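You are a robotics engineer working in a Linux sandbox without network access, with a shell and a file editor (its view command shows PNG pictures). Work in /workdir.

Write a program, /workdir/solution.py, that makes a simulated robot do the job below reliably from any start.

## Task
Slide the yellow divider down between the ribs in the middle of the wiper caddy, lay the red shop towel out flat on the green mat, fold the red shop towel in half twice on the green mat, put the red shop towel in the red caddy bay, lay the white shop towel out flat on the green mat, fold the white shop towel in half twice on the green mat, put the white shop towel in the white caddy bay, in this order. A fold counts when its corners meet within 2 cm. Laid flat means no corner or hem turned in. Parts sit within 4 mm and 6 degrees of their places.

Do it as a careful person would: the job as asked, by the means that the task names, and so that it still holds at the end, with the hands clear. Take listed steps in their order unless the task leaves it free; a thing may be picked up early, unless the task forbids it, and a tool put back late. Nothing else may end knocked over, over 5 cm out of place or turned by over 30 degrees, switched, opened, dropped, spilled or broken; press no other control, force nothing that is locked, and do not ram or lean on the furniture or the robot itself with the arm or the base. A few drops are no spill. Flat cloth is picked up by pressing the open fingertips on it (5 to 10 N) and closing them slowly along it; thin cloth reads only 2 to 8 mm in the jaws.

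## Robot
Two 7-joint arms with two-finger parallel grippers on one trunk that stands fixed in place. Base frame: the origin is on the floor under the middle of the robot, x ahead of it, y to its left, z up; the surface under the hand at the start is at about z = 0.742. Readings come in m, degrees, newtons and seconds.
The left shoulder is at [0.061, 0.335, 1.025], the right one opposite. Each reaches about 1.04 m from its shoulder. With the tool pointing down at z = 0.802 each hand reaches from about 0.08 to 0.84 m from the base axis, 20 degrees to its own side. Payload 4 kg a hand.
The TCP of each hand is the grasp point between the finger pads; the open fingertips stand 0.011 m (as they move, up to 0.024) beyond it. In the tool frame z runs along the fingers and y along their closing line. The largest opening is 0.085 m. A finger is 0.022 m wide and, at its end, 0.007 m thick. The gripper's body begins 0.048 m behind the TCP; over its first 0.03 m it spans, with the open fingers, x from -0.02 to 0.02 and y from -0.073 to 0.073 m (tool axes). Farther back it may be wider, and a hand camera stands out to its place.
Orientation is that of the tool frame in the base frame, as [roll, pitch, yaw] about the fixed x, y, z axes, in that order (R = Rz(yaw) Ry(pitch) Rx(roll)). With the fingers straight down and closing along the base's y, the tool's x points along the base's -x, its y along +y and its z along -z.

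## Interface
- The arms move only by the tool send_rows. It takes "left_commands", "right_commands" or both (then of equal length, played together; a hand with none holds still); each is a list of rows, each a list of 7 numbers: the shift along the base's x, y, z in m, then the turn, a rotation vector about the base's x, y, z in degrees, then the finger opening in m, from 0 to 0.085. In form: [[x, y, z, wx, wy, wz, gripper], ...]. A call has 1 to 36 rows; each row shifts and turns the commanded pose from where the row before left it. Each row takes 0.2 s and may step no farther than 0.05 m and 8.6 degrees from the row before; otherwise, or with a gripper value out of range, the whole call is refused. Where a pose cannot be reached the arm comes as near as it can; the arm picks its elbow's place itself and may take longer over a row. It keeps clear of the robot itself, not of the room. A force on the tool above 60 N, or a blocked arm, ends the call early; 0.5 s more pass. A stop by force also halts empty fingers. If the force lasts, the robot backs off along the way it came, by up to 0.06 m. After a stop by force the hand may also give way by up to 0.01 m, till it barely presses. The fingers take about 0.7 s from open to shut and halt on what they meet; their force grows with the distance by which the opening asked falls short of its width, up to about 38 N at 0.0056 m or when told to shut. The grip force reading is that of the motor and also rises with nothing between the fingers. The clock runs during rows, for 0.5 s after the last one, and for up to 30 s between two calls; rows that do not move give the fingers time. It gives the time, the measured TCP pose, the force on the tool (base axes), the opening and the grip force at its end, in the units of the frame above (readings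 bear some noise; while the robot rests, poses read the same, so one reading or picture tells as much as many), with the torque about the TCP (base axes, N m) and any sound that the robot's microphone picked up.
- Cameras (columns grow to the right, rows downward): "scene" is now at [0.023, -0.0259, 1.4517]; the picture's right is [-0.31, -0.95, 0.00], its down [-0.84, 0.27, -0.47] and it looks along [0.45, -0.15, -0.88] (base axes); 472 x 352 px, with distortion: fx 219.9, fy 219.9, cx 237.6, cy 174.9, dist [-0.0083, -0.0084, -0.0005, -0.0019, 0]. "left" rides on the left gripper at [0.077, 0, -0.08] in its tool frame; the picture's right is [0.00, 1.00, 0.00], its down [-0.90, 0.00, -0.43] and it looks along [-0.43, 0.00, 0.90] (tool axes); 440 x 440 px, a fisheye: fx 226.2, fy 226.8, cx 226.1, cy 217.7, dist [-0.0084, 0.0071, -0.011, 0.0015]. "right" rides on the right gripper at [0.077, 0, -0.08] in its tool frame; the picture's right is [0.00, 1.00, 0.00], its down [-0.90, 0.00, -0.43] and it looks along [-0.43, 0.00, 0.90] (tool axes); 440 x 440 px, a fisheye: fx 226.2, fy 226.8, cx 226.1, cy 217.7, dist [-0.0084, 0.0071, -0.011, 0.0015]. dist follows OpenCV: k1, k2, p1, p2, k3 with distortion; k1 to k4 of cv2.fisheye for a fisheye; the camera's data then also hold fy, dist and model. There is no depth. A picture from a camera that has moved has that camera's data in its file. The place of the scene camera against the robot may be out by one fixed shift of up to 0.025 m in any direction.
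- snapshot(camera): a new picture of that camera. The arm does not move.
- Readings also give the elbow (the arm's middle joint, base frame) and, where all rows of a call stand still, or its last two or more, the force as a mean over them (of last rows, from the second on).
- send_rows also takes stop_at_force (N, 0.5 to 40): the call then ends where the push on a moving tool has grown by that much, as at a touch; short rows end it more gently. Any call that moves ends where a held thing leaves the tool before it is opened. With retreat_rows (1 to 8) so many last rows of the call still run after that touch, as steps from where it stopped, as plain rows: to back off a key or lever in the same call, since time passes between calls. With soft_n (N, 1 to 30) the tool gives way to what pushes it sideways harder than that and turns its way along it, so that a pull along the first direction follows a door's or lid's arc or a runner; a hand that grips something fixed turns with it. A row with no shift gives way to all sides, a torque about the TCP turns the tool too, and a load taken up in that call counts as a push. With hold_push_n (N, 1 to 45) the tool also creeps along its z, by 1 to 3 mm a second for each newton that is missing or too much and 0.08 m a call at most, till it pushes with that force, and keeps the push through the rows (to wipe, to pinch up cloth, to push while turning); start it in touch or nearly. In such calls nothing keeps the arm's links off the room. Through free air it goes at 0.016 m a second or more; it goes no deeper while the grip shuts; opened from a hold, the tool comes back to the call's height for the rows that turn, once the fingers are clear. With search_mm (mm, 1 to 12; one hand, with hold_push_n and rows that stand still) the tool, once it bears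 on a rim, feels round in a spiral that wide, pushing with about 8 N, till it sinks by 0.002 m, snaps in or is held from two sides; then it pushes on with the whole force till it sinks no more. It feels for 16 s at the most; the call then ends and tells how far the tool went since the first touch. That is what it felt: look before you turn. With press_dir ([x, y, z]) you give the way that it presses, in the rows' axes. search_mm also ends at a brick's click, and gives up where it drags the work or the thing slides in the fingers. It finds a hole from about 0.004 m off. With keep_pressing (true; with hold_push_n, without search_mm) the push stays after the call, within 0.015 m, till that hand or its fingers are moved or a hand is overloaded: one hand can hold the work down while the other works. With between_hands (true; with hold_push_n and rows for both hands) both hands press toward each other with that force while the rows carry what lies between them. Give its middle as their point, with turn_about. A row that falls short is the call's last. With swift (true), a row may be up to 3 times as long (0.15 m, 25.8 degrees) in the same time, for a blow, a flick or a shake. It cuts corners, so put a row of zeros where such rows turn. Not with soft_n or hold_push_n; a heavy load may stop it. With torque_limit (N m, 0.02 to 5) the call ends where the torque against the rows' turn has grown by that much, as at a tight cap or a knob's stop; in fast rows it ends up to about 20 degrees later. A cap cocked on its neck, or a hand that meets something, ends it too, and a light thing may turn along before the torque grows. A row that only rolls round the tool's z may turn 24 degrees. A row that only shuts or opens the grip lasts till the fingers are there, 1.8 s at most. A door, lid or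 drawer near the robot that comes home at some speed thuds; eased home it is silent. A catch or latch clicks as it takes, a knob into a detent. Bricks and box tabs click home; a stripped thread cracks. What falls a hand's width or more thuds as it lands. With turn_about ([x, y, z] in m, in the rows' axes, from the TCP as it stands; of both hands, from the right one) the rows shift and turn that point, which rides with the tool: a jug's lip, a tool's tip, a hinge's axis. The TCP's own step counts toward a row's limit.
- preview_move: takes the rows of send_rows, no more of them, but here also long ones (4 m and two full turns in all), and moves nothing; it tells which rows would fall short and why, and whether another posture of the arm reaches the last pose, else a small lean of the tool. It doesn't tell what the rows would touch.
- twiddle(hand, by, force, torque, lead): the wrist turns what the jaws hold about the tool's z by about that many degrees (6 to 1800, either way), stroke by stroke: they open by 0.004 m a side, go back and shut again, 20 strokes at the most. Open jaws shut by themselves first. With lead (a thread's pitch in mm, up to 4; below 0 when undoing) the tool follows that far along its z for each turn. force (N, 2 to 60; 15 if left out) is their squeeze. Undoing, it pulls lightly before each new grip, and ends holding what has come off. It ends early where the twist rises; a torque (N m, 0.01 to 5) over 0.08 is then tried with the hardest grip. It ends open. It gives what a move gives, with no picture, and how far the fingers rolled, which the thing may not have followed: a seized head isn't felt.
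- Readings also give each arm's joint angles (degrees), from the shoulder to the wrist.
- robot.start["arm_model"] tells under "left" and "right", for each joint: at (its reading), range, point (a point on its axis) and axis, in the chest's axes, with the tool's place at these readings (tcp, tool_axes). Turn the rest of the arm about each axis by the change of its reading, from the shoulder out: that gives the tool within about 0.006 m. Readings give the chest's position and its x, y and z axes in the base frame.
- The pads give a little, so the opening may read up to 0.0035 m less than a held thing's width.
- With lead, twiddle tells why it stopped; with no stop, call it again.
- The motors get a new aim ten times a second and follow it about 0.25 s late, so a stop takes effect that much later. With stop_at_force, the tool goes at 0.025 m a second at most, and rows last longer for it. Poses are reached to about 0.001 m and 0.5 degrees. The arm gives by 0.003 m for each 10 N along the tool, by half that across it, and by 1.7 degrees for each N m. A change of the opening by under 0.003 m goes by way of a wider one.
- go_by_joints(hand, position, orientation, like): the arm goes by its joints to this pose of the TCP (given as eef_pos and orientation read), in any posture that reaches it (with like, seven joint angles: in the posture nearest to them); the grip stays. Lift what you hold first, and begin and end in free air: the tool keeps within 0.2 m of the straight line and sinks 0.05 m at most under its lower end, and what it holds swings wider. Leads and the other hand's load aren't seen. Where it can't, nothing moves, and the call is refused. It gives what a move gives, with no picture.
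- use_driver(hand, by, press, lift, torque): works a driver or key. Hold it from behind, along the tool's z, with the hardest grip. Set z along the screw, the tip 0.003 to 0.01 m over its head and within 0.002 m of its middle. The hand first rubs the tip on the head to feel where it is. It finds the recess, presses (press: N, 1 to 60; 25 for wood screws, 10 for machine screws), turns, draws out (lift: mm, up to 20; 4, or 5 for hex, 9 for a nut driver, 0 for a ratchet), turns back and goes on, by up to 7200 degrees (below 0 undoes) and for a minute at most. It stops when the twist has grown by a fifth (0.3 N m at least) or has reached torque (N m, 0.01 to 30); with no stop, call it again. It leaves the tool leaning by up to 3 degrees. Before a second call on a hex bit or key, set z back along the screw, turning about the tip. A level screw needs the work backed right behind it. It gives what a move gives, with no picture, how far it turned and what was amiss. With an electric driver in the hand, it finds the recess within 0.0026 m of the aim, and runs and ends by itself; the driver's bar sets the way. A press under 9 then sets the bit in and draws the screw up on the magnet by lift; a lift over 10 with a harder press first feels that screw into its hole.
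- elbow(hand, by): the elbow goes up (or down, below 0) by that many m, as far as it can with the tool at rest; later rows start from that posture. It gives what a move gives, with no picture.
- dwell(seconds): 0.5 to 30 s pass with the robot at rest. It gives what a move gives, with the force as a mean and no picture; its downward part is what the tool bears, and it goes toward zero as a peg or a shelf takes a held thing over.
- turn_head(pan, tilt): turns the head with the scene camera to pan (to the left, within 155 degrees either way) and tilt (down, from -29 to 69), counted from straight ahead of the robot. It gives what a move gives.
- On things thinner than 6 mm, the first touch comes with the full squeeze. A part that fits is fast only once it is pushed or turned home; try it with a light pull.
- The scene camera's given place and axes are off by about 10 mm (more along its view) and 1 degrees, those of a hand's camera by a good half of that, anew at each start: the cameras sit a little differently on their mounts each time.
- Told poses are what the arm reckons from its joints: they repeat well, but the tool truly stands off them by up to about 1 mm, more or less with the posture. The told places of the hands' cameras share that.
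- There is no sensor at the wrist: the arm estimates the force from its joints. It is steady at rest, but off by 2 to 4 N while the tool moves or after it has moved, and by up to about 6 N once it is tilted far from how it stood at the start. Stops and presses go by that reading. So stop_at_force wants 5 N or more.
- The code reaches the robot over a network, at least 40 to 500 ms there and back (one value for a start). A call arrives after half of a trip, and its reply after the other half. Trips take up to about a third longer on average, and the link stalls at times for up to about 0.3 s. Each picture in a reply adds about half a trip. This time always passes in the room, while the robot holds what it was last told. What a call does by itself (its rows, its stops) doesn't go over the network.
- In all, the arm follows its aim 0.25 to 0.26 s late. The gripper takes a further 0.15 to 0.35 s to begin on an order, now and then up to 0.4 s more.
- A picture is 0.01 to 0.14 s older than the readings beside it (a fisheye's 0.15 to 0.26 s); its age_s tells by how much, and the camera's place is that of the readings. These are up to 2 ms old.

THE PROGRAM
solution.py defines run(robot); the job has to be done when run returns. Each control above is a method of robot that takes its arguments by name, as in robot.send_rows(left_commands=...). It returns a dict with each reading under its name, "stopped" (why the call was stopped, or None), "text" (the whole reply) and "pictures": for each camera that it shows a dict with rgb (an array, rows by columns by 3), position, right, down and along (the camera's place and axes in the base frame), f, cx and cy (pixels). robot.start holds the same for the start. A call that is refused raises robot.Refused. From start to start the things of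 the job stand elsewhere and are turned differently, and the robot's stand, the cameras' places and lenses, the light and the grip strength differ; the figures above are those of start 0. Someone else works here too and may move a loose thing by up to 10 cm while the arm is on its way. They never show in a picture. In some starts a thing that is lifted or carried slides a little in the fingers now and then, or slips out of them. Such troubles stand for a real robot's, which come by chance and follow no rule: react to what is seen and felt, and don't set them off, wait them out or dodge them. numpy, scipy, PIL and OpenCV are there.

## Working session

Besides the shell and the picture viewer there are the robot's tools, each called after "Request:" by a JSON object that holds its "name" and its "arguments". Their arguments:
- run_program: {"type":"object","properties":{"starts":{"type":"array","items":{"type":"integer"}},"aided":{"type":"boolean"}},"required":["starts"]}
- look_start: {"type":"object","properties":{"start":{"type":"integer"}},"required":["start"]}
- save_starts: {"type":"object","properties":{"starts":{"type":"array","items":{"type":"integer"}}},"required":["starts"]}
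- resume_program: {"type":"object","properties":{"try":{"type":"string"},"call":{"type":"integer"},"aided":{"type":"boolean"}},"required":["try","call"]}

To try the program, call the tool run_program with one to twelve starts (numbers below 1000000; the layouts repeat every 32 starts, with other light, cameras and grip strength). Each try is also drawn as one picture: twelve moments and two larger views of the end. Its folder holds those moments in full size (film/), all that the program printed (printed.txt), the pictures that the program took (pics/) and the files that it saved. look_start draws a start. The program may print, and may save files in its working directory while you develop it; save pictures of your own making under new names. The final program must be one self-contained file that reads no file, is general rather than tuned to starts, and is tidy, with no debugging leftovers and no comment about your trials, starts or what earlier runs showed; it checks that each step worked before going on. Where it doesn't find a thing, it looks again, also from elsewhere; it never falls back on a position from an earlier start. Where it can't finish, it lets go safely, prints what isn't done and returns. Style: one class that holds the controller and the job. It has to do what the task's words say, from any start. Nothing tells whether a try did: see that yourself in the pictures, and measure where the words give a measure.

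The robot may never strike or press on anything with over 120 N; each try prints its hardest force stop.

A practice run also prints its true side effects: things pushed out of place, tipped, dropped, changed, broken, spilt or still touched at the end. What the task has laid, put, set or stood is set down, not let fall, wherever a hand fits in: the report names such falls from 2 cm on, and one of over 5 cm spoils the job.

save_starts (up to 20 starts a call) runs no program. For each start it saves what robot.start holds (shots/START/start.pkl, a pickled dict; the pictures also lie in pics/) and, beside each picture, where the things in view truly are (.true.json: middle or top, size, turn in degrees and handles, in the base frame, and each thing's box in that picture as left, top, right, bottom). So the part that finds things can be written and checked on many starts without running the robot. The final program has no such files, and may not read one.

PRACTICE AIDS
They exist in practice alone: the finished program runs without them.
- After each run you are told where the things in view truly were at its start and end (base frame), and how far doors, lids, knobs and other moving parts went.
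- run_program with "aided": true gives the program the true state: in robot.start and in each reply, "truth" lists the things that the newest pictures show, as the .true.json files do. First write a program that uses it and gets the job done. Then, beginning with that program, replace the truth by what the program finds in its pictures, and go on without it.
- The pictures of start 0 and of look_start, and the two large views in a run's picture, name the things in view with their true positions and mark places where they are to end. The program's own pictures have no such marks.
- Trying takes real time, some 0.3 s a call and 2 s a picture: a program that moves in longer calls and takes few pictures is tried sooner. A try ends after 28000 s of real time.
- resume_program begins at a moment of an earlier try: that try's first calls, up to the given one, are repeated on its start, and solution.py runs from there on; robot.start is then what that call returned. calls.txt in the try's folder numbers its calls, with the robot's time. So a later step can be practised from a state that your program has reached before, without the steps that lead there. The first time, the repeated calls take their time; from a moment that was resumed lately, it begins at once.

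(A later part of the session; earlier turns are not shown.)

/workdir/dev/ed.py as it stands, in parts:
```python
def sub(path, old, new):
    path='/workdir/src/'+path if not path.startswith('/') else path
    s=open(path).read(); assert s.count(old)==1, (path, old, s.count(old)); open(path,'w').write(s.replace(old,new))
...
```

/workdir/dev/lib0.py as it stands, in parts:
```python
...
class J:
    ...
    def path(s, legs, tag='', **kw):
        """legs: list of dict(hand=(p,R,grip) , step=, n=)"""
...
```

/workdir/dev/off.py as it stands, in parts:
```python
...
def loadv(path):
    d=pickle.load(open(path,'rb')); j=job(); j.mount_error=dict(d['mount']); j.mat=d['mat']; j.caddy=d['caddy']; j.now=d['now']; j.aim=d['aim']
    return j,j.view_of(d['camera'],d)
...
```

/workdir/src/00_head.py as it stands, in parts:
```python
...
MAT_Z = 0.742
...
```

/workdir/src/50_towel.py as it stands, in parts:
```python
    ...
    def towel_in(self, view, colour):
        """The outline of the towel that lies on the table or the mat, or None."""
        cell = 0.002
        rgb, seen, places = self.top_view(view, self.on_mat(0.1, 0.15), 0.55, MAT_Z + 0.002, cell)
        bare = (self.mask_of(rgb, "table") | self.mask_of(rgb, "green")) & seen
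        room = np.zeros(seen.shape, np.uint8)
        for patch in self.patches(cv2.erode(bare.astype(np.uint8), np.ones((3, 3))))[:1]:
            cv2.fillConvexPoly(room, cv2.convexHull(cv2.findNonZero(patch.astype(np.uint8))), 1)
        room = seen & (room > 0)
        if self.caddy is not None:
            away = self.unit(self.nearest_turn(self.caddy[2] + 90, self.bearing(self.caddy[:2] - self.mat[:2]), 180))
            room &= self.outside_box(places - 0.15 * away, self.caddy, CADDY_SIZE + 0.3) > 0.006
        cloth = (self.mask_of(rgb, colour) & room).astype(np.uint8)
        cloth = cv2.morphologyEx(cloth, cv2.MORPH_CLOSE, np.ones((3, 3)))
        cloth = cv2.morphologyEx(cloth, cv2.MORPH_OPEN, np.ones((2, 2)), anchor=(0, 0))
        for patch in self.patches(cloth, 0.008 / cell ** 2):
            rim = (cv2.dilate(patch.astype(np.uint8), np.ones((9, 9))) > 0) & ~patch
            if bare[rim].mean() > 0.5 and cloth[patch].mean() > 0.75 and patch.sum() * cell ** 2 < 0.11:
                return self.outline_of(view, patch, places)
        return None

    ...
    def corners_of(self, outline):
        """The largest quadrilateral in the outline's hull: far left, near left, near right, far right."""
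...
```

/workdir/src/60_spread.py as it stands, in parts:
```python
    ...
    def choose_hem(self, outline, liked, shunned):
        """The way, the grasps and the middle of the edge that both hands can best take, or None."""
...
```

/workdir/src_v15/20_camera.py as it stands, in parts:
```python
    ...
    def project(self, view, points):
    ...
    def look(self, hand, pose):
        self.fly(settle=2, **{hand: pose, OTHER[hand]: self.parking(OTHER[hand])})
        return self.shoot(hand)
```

View /workdir/pics/m.png

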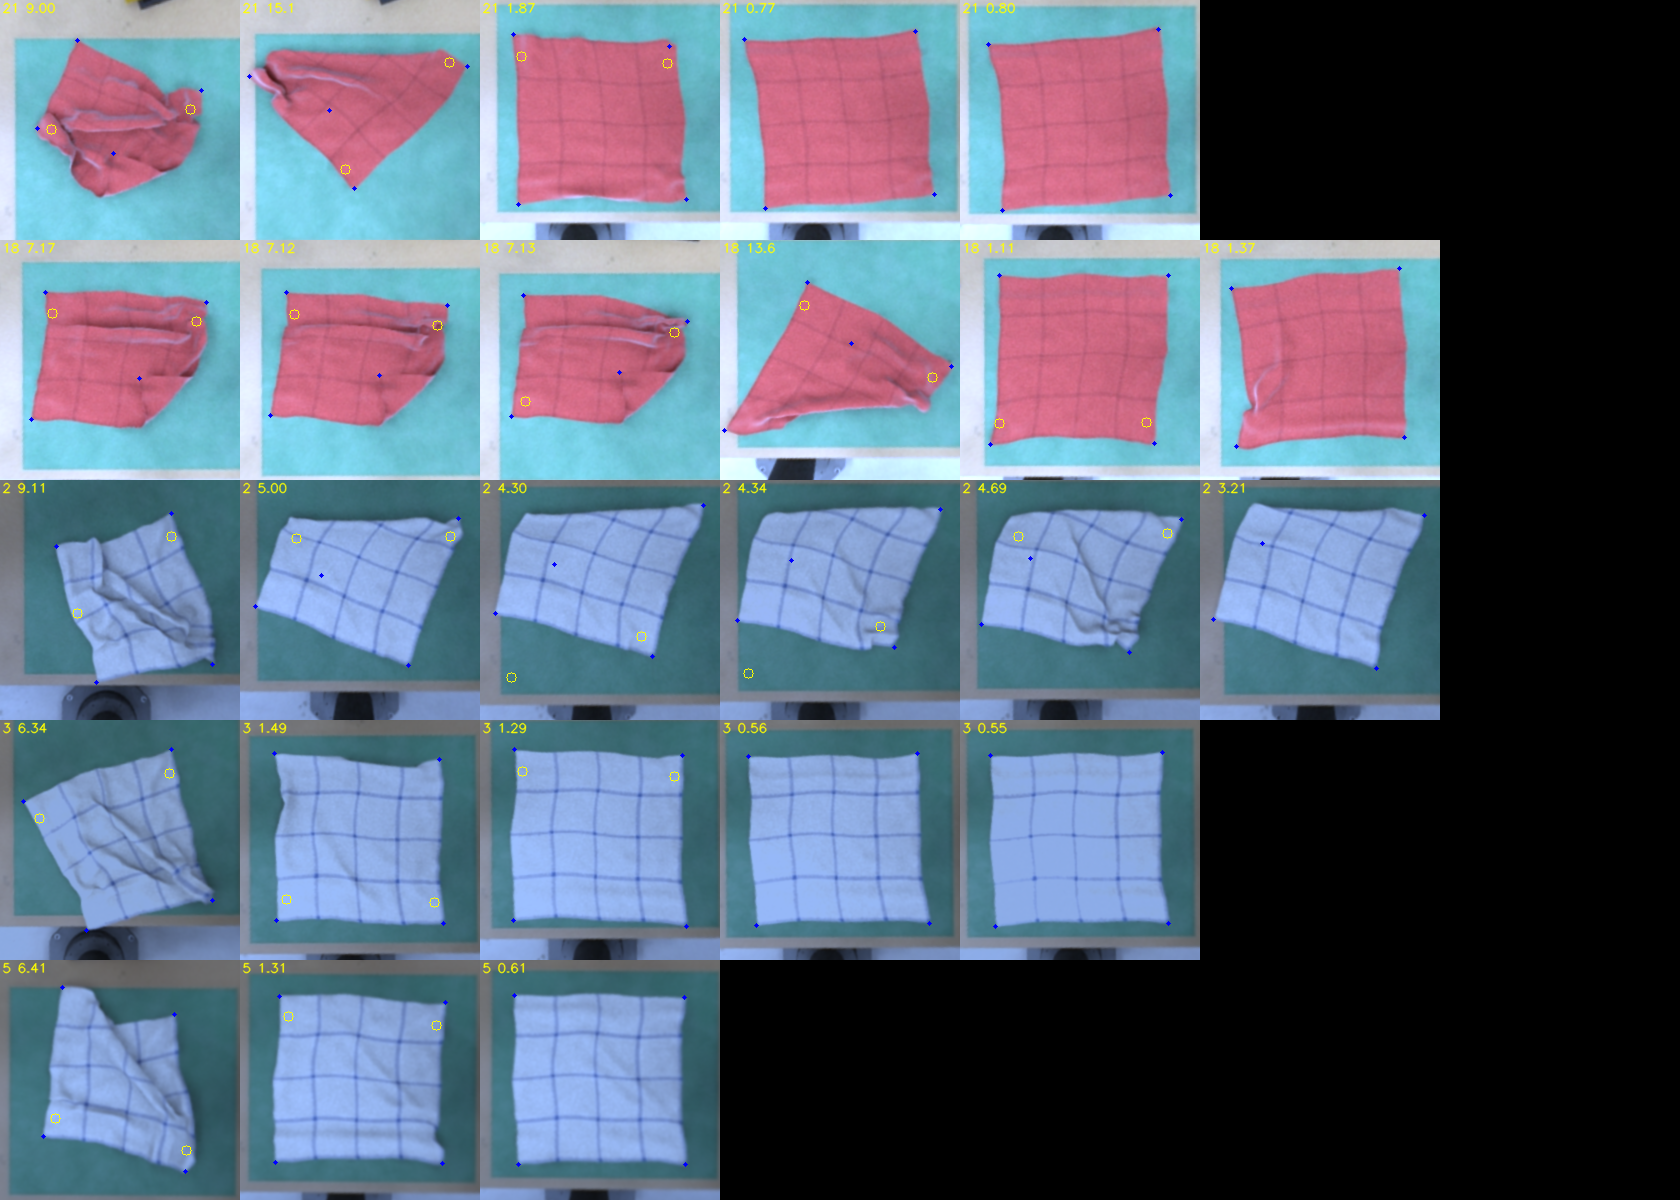

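```bash
cd /workdir && cat dev/off.py; python3 - <<'E'
import sys; sys.path.insert(0,'/workdir/dev')
from off import *
f=sorted(glob.glob('runs/091_start2/v006*look.pkl'))[-1]; print(f)
j,v=loadv(f); o=j.towel_in(v,'white'); print(j.corners_of(o), v['truth']['white shop towel']['own_corners'])
print(j.choose_hem(o,-1,[]))
import cv2
im=np.ascontiguousarray(v['rgb']).copy()
for p in j.project(v,np.c_[o,np.full(len(o),MAT_Z)]): cv2.circle(im,(int(p[0]),int(p[1])),1,(255,0,0),-1)
from PIL import Image; Image.fromarray(cv2.resize(im,(880,880))).save('pics/m.png')
E
```

```text
"""Offline access to the job class."""
import glob, pickle, sys, numpy as np, cv2
np.set_printoptions(precision=4, suppress=True, linewidth=200)
ns={}
exec(compile(''.join(open(f).read() for f in sorted(glob.glob('/workdir/src/[0-8]*.py'))),'src','exec'),ns)
globals().update({k:v for k,v in ns.items() if not k.startswith('__')})
class R: pass
def job(start=0):
    r=R(); r.start=pickle.load(open(f'/workdir/shots/{start}/start.pkl','rb')); return TowelJob(r)
def loadv(path):
    d=pickle.load(open(path,'rb')); j=job(); j.mount_error=dict(d['mount']); j.mat=d['mat']; j.caddy=d['caddy']; j.now=d['now']; j.aim=d['aim']
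    return j,j.view_of(d['camera'],d)
def sheet(ims,cols,size=None,out='/workdir/pics/m.png',labels=None):
    ims=[np.clip(i,0,255).astype(np.uint8) for i in ims]
    if size: ims=[cv2.resize(i,(size,int(size*i.shape[0]/i.shape[1])),interpolation=cv2.INTER_AREA if i.shape[1]>size else cv2.INTER_CUBIC) for i in ims]
    h=max(i.shape[0] for i in ims); w=max(i.shape[1] for i in ims)
    W=np.zeros((h*((len(ims)+cols-1)//cols),w*cols,3),np.uint8)
    for k,i in enumerate(ims):
        i=np.ascontiguousarray(i)
        if labels: cv2.putText(i,str(labels[k]),(2,12),0,0.42,(255,255,0),1,cv2.LINE_AA)
        W[h*(k//cols):h*(k//cols)+i.shape[0],w*(k%cols):w*(k%cols)+i.shape[1]]=i
    cv2.imwrite(out,W[:,:,::-1])
runs/091_start2/v0069_right_look.pkl
[[ 0.7165  0.1157]
 [ 0.4016  0.1574]
 [ 0.4715 -0.109 ]
 [ 0.7341 -0.1941]] [[0.468, -0.107, 0.747], [0.733, -0.195, 0.744], [0.629, 0.065, 0.743], [0.543, 0.169, 0.743]]
(-1, {'left': array([  0.4321,   0.1396,   0.7663, 104.7011,   0.    ,   0.    ,   0.045 ]), 'right': array([  0.5035,  -0.0872,   0.7663, -75.2989,   0.    ,   0.    ,   0.045 ])}, array([0.4365, 0.0242]))
```

View /workdir/pics/m.png

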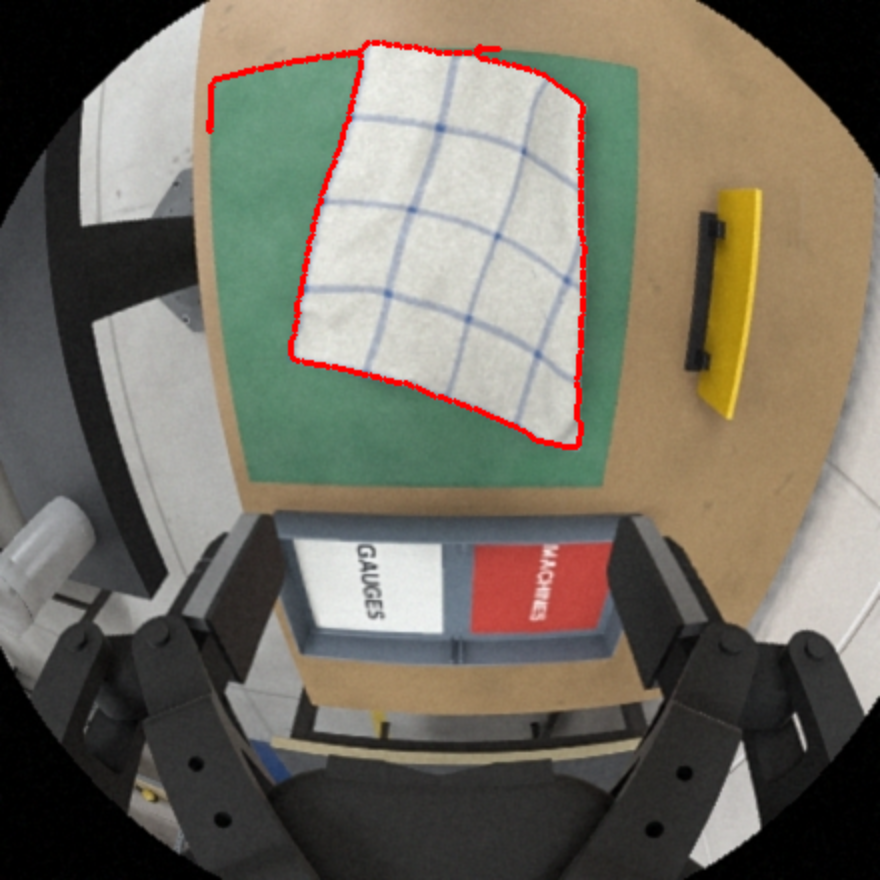

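```bash
cd /workdir && cp -r src src_v16 && python3 - <<'E'
import sys; sys.path.insert(0,'dev')
from ed import *
sub('50_towel.py','''        cloth = cv2.morphologyEx(cloth, cv2.MORPH_OPEN, np.ones((2, 2)), anchor=(0, 0))
''','''        cloth &= cv2.dilate(cv2.erode(cloth, np.ones((5, 5))), np.ones((9, 9)))
''')
E
cat dev/f2v.py; ls runs | grep '^08[4-9]\|^090'; grep -h 'PHASE F2' runs/08[4-9]*/log.txt runs/090*/log.txt | cut -c1-120
```

```text
import sys; sys.path.insert(0,'/workdir/dev')
from off import *
import re
ims=[];lab=[]
tag=sys.argv[2] if len(sys.argv)>2 else 'F2'
for d in sorted(glob.glob('runs/%s_*'%sys.argv[1])):
    for l in open(d+'/log.txt'):
        m=re.match(r'\[(\d+)\] shoot (\w+) look',l)
        if m: n=m
        m=re.match(r'\s+TRUTH seen (\w+)',l)
        if m: c=m.group(1)
        if 'PHASE '+tag in l:
            j,v=loadv(glob.glob(d+'/v%04d_*look*.pkl'%int(n.group(1)))[0])
            a=np.array(v['truth'][c+' shop towel']['own_corners']); m=a.mean(axis=0)[:2]-[-0.07,0.07]
            half=0.12; cell=0.24/360
            rgb,seen,pl=j.top_view(v,m,half,MAT_Z+0.005,cell)
            im=np.ascontiguousarray(np.clip(rgb[::-1,::-1]*(1.3 if c=='red' else 0.85),0,255).astype(np.uint8)); size=im.shape[0]
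            def px(p): return (int(round(size-1-(p[1]-m[1]+half)/cell)),int(round(size-1-(p[0]-m[0]+half)/cell)))
            for p in a: cv2.circle(im,px(p),2,(0,0,255),-1)
            ims.append(im); lab.append(d[9:]+' '+l.split()[3])
sheet(ims,4 if len(ims)<13 else 6,size=None if len(ims)<13 else 260,labels=lab)
084_start1
085_start1
086_start0
086_start1
086_start14
086_start15
086_start18
086_start2
086_start21
086_start23
086_start3
086_start6
086_start7
086_start9
087_start0
087_start1
087_start14
087_start15
087_start18
087_start2
087_start21
087_start23
087_start3
087_start6
087_start7
087_start9
088_start1
089_start1
090_start0
090_start1
090_start14
090_start15
090_start18
090_start2
090_start21
090_start23
090_start3
090_start6
090_start7
090_start9
   PHASE F2 max 182 x [-89  59  91 -62] y [-36 -15  -6  57] z [  1   1   3   8] at [505  23] top 0.777 0.38 gap 85.1 85.
   PHASE F2 max 36 x [-21   0   7  13] y [  9  -6   1  -4] z [  1   1   6   2] at [615  10] top 0.759 0.27 gap 85.1 85.1
   PHASE F2 max 68 x [ 24 -11  -3 -10] y [-14 -30   4  38] z [  1   1   3   1] at [614   4] top 0.763 0.31 gap 84.7 84.7
   PHASE F2 max 57 x [  8   7  -9  -5] y [-17 -25  10  31] z [  3   2   2   1] at [604  11] top 0.767 0.3 gap 84.8 85.1
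   PHASE F2 max 28 x [  3  -4  -5   5] y [ -4 -13   3  13] z [  1   1   5   1] at [614  -2] top 0.765 0.27 gap 85.3 84.8
   PHASE F2 max 66 x [-13 -14  14  13] y [-22 -26  16  34] z [  1   1   4   1] at [581   8] top 0.775 0.29 gap 85.3 85.3
   PHASE F2 max 263 x [-161  93  83 -14] y [ 31 -37 -21  27] z [  4   2   5  -1] at [528  -3] top 0.781 0.42 gap 85.1 84
   PHASE F2 max 117 x [-28  28  46 -44] y [ 28 -24 -40  36] z [  1   1   1   1] at [574  32] top 0.768 0.32 gap 85.1 85.
   PHASE F2 max 16 x [  0  -4  -2   4] y [  3  -9   1   5] z [  1   1   7   2] at [602   6] top 0.774 0.24 gap 85.2 84.8
   PHASE F2 max 163 x [-87  67  52 -32] y [ 15 -39 -17  40] z [ -1   1   2  -1] at [525   7] top 0.772 0.35 gap 85.3 85.
   PHASE F2 max 175 x [-82  92  24 -34] y [-13 -27  16  25] z [  1   6   1   1] at [530  20] top 0.78 0.33 gap 85.3 85.3
   PHASE F2 max 162 x [-89  55  72 -39] y [-14 -18 -28  60] z [  1   8   1   1] at [536  20] top 0.773 0.34 gap 85.0 85.
   PHASE F2 max 74 x [  8 -32   6  19] y [-21  40 -11  -9] z [  1  13   6   9] at [574 -94] top 0.785 0.18 gap 85.1 85.1
   PHASE F2 max 239 x [-134  93  97 -57] y [ 31 -35 -30  35] z [  1   1   2   1] at [534  21] top 0.77 0.4 gap 85.2 85.2
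   PHASE F2 max 158 x [-82  56  66 -40] y [ 24 -27 -27  31] z [  1   1   6   1] at [544  50] top 0.766 0.38 gap 85.1 84.
   PHASE F2 max 52 x [-10  -2  20  -8] y [ -0   2 -22  22] z [  2   1   3   1] at [596  22] top 0.772 0.28 gap 85.3 85.3
   PHASE F2 max 31 x [ -5  10 -10   4] y [  0 -14   8   6] z [  1   1   4   1] at [605 -14] top 0.769 0.26 gap 84.8 85.1
   PHASE F2 max 36 x [-14 -16  14  14] y [ -3  -7  -3  13] z [  2   1   3   1] at [596  19] top 0.767 0.29 gap 85.1 85.1
   PHASE F2 max 23 x [ -3   3   1  -2] y [ -5  -8  -2  14] z [  2   1   9   1] at [599  21] top 0.777 0.25 gap 84.8 85.2
   PHASE F2 max 50 x [-13   6   9  -2] y [ -7 -24   7  25] z [  0   1  19   1] at [610 -22] top 0.775 0.26 gap 85.3 85.3
   PHASE F2 max 72 x [-45   4  14  27] y [  7 -22   8   6] z [  1   1   4   1] at [585  26] top 0.778 0.25 gap 84.8 84.8
   PHASE F2 max 43 x [-15 -13  14  15] y [ -3 -15  -1  18] z [  1   1   3   1] at [588  11] top 0.783 0.27 gap 85.0 85.0
   PHASE F2 max 33 x [ -8 -14  11  10] y [ -5  -8  -2  14] z [  1   1   2   1] at [589  24] top 0.778 0.26 gap 85.1 85.1
   PHASE F2 max 225 x [-92  76 118 -101] y [-33  33  25 -26] z [  1   1   0   1] at [554  43] top 0.78 0.35 gap 85.1 85.
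   PHASE F2 max 27 x [  9  12  -5 -15] y [ -7   1   1   5] z [  1   1   1   1] at [478  22] top 0.767 0.27 gap 85.1 85.1
   PHASE F2 max 48 x [  4  22   0 -26] y [-12   6  10  -4] z [  0   1   1   1] at [478  28] top 0.772 0.28 gap 85.1 85.1
   PHASE F2 max 27 x [ -8   7   4  -3] y [-16   6   4   6] z [  1   1   1   2] at [460  18] top 0.771 0.25 gap 85.3 84.8
   PHASE F2 max 35 x [  4  15  -1 -19] y [-10   4  10  -5] z [  0   1   1   1] at [464  30] top 0.767 0.29 gap 85.3 85.3
   PHASE F2 max 17 x [  0   9  -1  -8] y [ -8   4   2   2] z [  1   1   1   1] at [466 -14] top 0.775 0.28 gap 85.1 85.1
   PHASE F2 max 34 x [ -1  15   3 -17] y [-11   7   9  -5] z [  1   1   1   1] at [457  29] top 0.762 0.29 gap 85.1 85.1
   PHASE F2 max 31 x [  6  12   1 -19] y [ -6   1   3   1] z [  1   2   1   1] at [468 -14] top 0.762 0.28 gap 85.3 85.3
   PHASE F2 max 20 x [ -5   1   7  -4] y [-12   8  -2   6] z [  1   1   2   2] at [471  18] top 0.77 0.26 gap 85.3 85.3
   PHASE F2 max 53 x [ 10  28 -16 -22] y [-18  -8  12  14] z [  1   1   1   2] at [472  10] top 0.782 0.27 gap 85.1 85.1
   PHASE F2 max 20 x [  1  -0  -0  -0] y [-13   4   7   3] z [  1   1   1   7] at [476  18] top 0.772 0.26 gap 85.2 85.2
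```

```bash
cd /workdir && python3 dev/f2v.py '0[89][09]'; grep -h VAR runs/089*/log.txt runs/090*/log.txt | cut -c1-150; grep -n 'SECOND_FOLD =\|INSET =' runs/090_start0/solution.py; cat dev/e73.py dev/args.py
```

```text
   VAR {'SET': {'HEM_INSET': 0.008, 'TWO_LAYERS': (0.001, 0.0052), 'SECOND_FOLD': {'gap': 0.043, 'leans': (27.0, 6.0), 'turns': (-180.0, -360.0), 'tau
   VAR {'SET': {'HEM_INSET': 0.022}, 'STRAIGHTEN': 1.0}
   VAR {'SET': {'HEM_INSET': 0.022}, 'STRAIGHTEN': 1.0}
   VAR {'SET': {'HEM_INSET': 0.032}, 'STRAIGHTEN': 1.0}
   VAR {'SET': {'HEM_INSET': 0.008, 'TWO_LAYERS': (0.001, 0.0052), 'SECOND_FOLD': {'gap': 0.043, 'leans': (27.0, 6.0), 'turns': (-180.0, -360.0), 'tau
   VAR {'SET': {'HEM_INSET': 0.032}, 'STRAIGHTEN': 1.0}
   VAR {'SET': {'HEM_INSET': 0.022}, 'STRAIGHTEN': 2.0}
   VAR {'SET': {'HEM_INSET': 0.032}, 'STRAIGHTEN': 2.0}
   VAR {'SET': {'HEM_INSET': 0.008, 'TWO_LAYERS': (0.001, 0.0052), 'SECOND_FOLD': {'gap': 0.043, 'leans': (27.0, 6.0), 'turns': (-180.0, -360.0), 'tau
   VAR {'SET': {'HEM_INSET': 0.022}, 'STRAIGHTEN': 2.0}
   VAR {'SET': {'HEM_INSET': 0.032}, 'STRAIGHTEN': 2.0}
   VAR {'SET': {'HEM_INSET': 0.008, 'TWO_LAYERS': (0.001, 0.0052), 'SECOND_FOLD': {'gap': 0.043, 'leans': (27.0, 6.0), 'turns': (-180.0, -360.0), 'tau
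39:SECOND_FOLD = {"gap": 0.043, "leans": (18.0, 6.0), "turns": (-180.0, -360.0), "taut": 0.002, "drag": 0.05}
41:SIDE_INSET = 0.014
42:HEM_INSET = 0.011
43:CREASE_INSET = 0.018

def run(robot):
    j = resumed(robot); j.colour = colour = COLOUR
    try:
        j.towel_view = j.shoot('right'); o = j.towel_in(j.towel_view, colour); layers(j, 'flat')
        o = j.fold_again(colour, j.fold_once(colour, o))
        a = np.array(j.T(colour + ' shop towel')['own_corners'])
        if max(np.linalg.norm(p - q) for p, q in itertools.combinations(a, 2)) < 0.04 or MOCK: j.stow(colour, o)
    except Exception:
        j.log(traceback.format_exc())
COLOUR='red'
```

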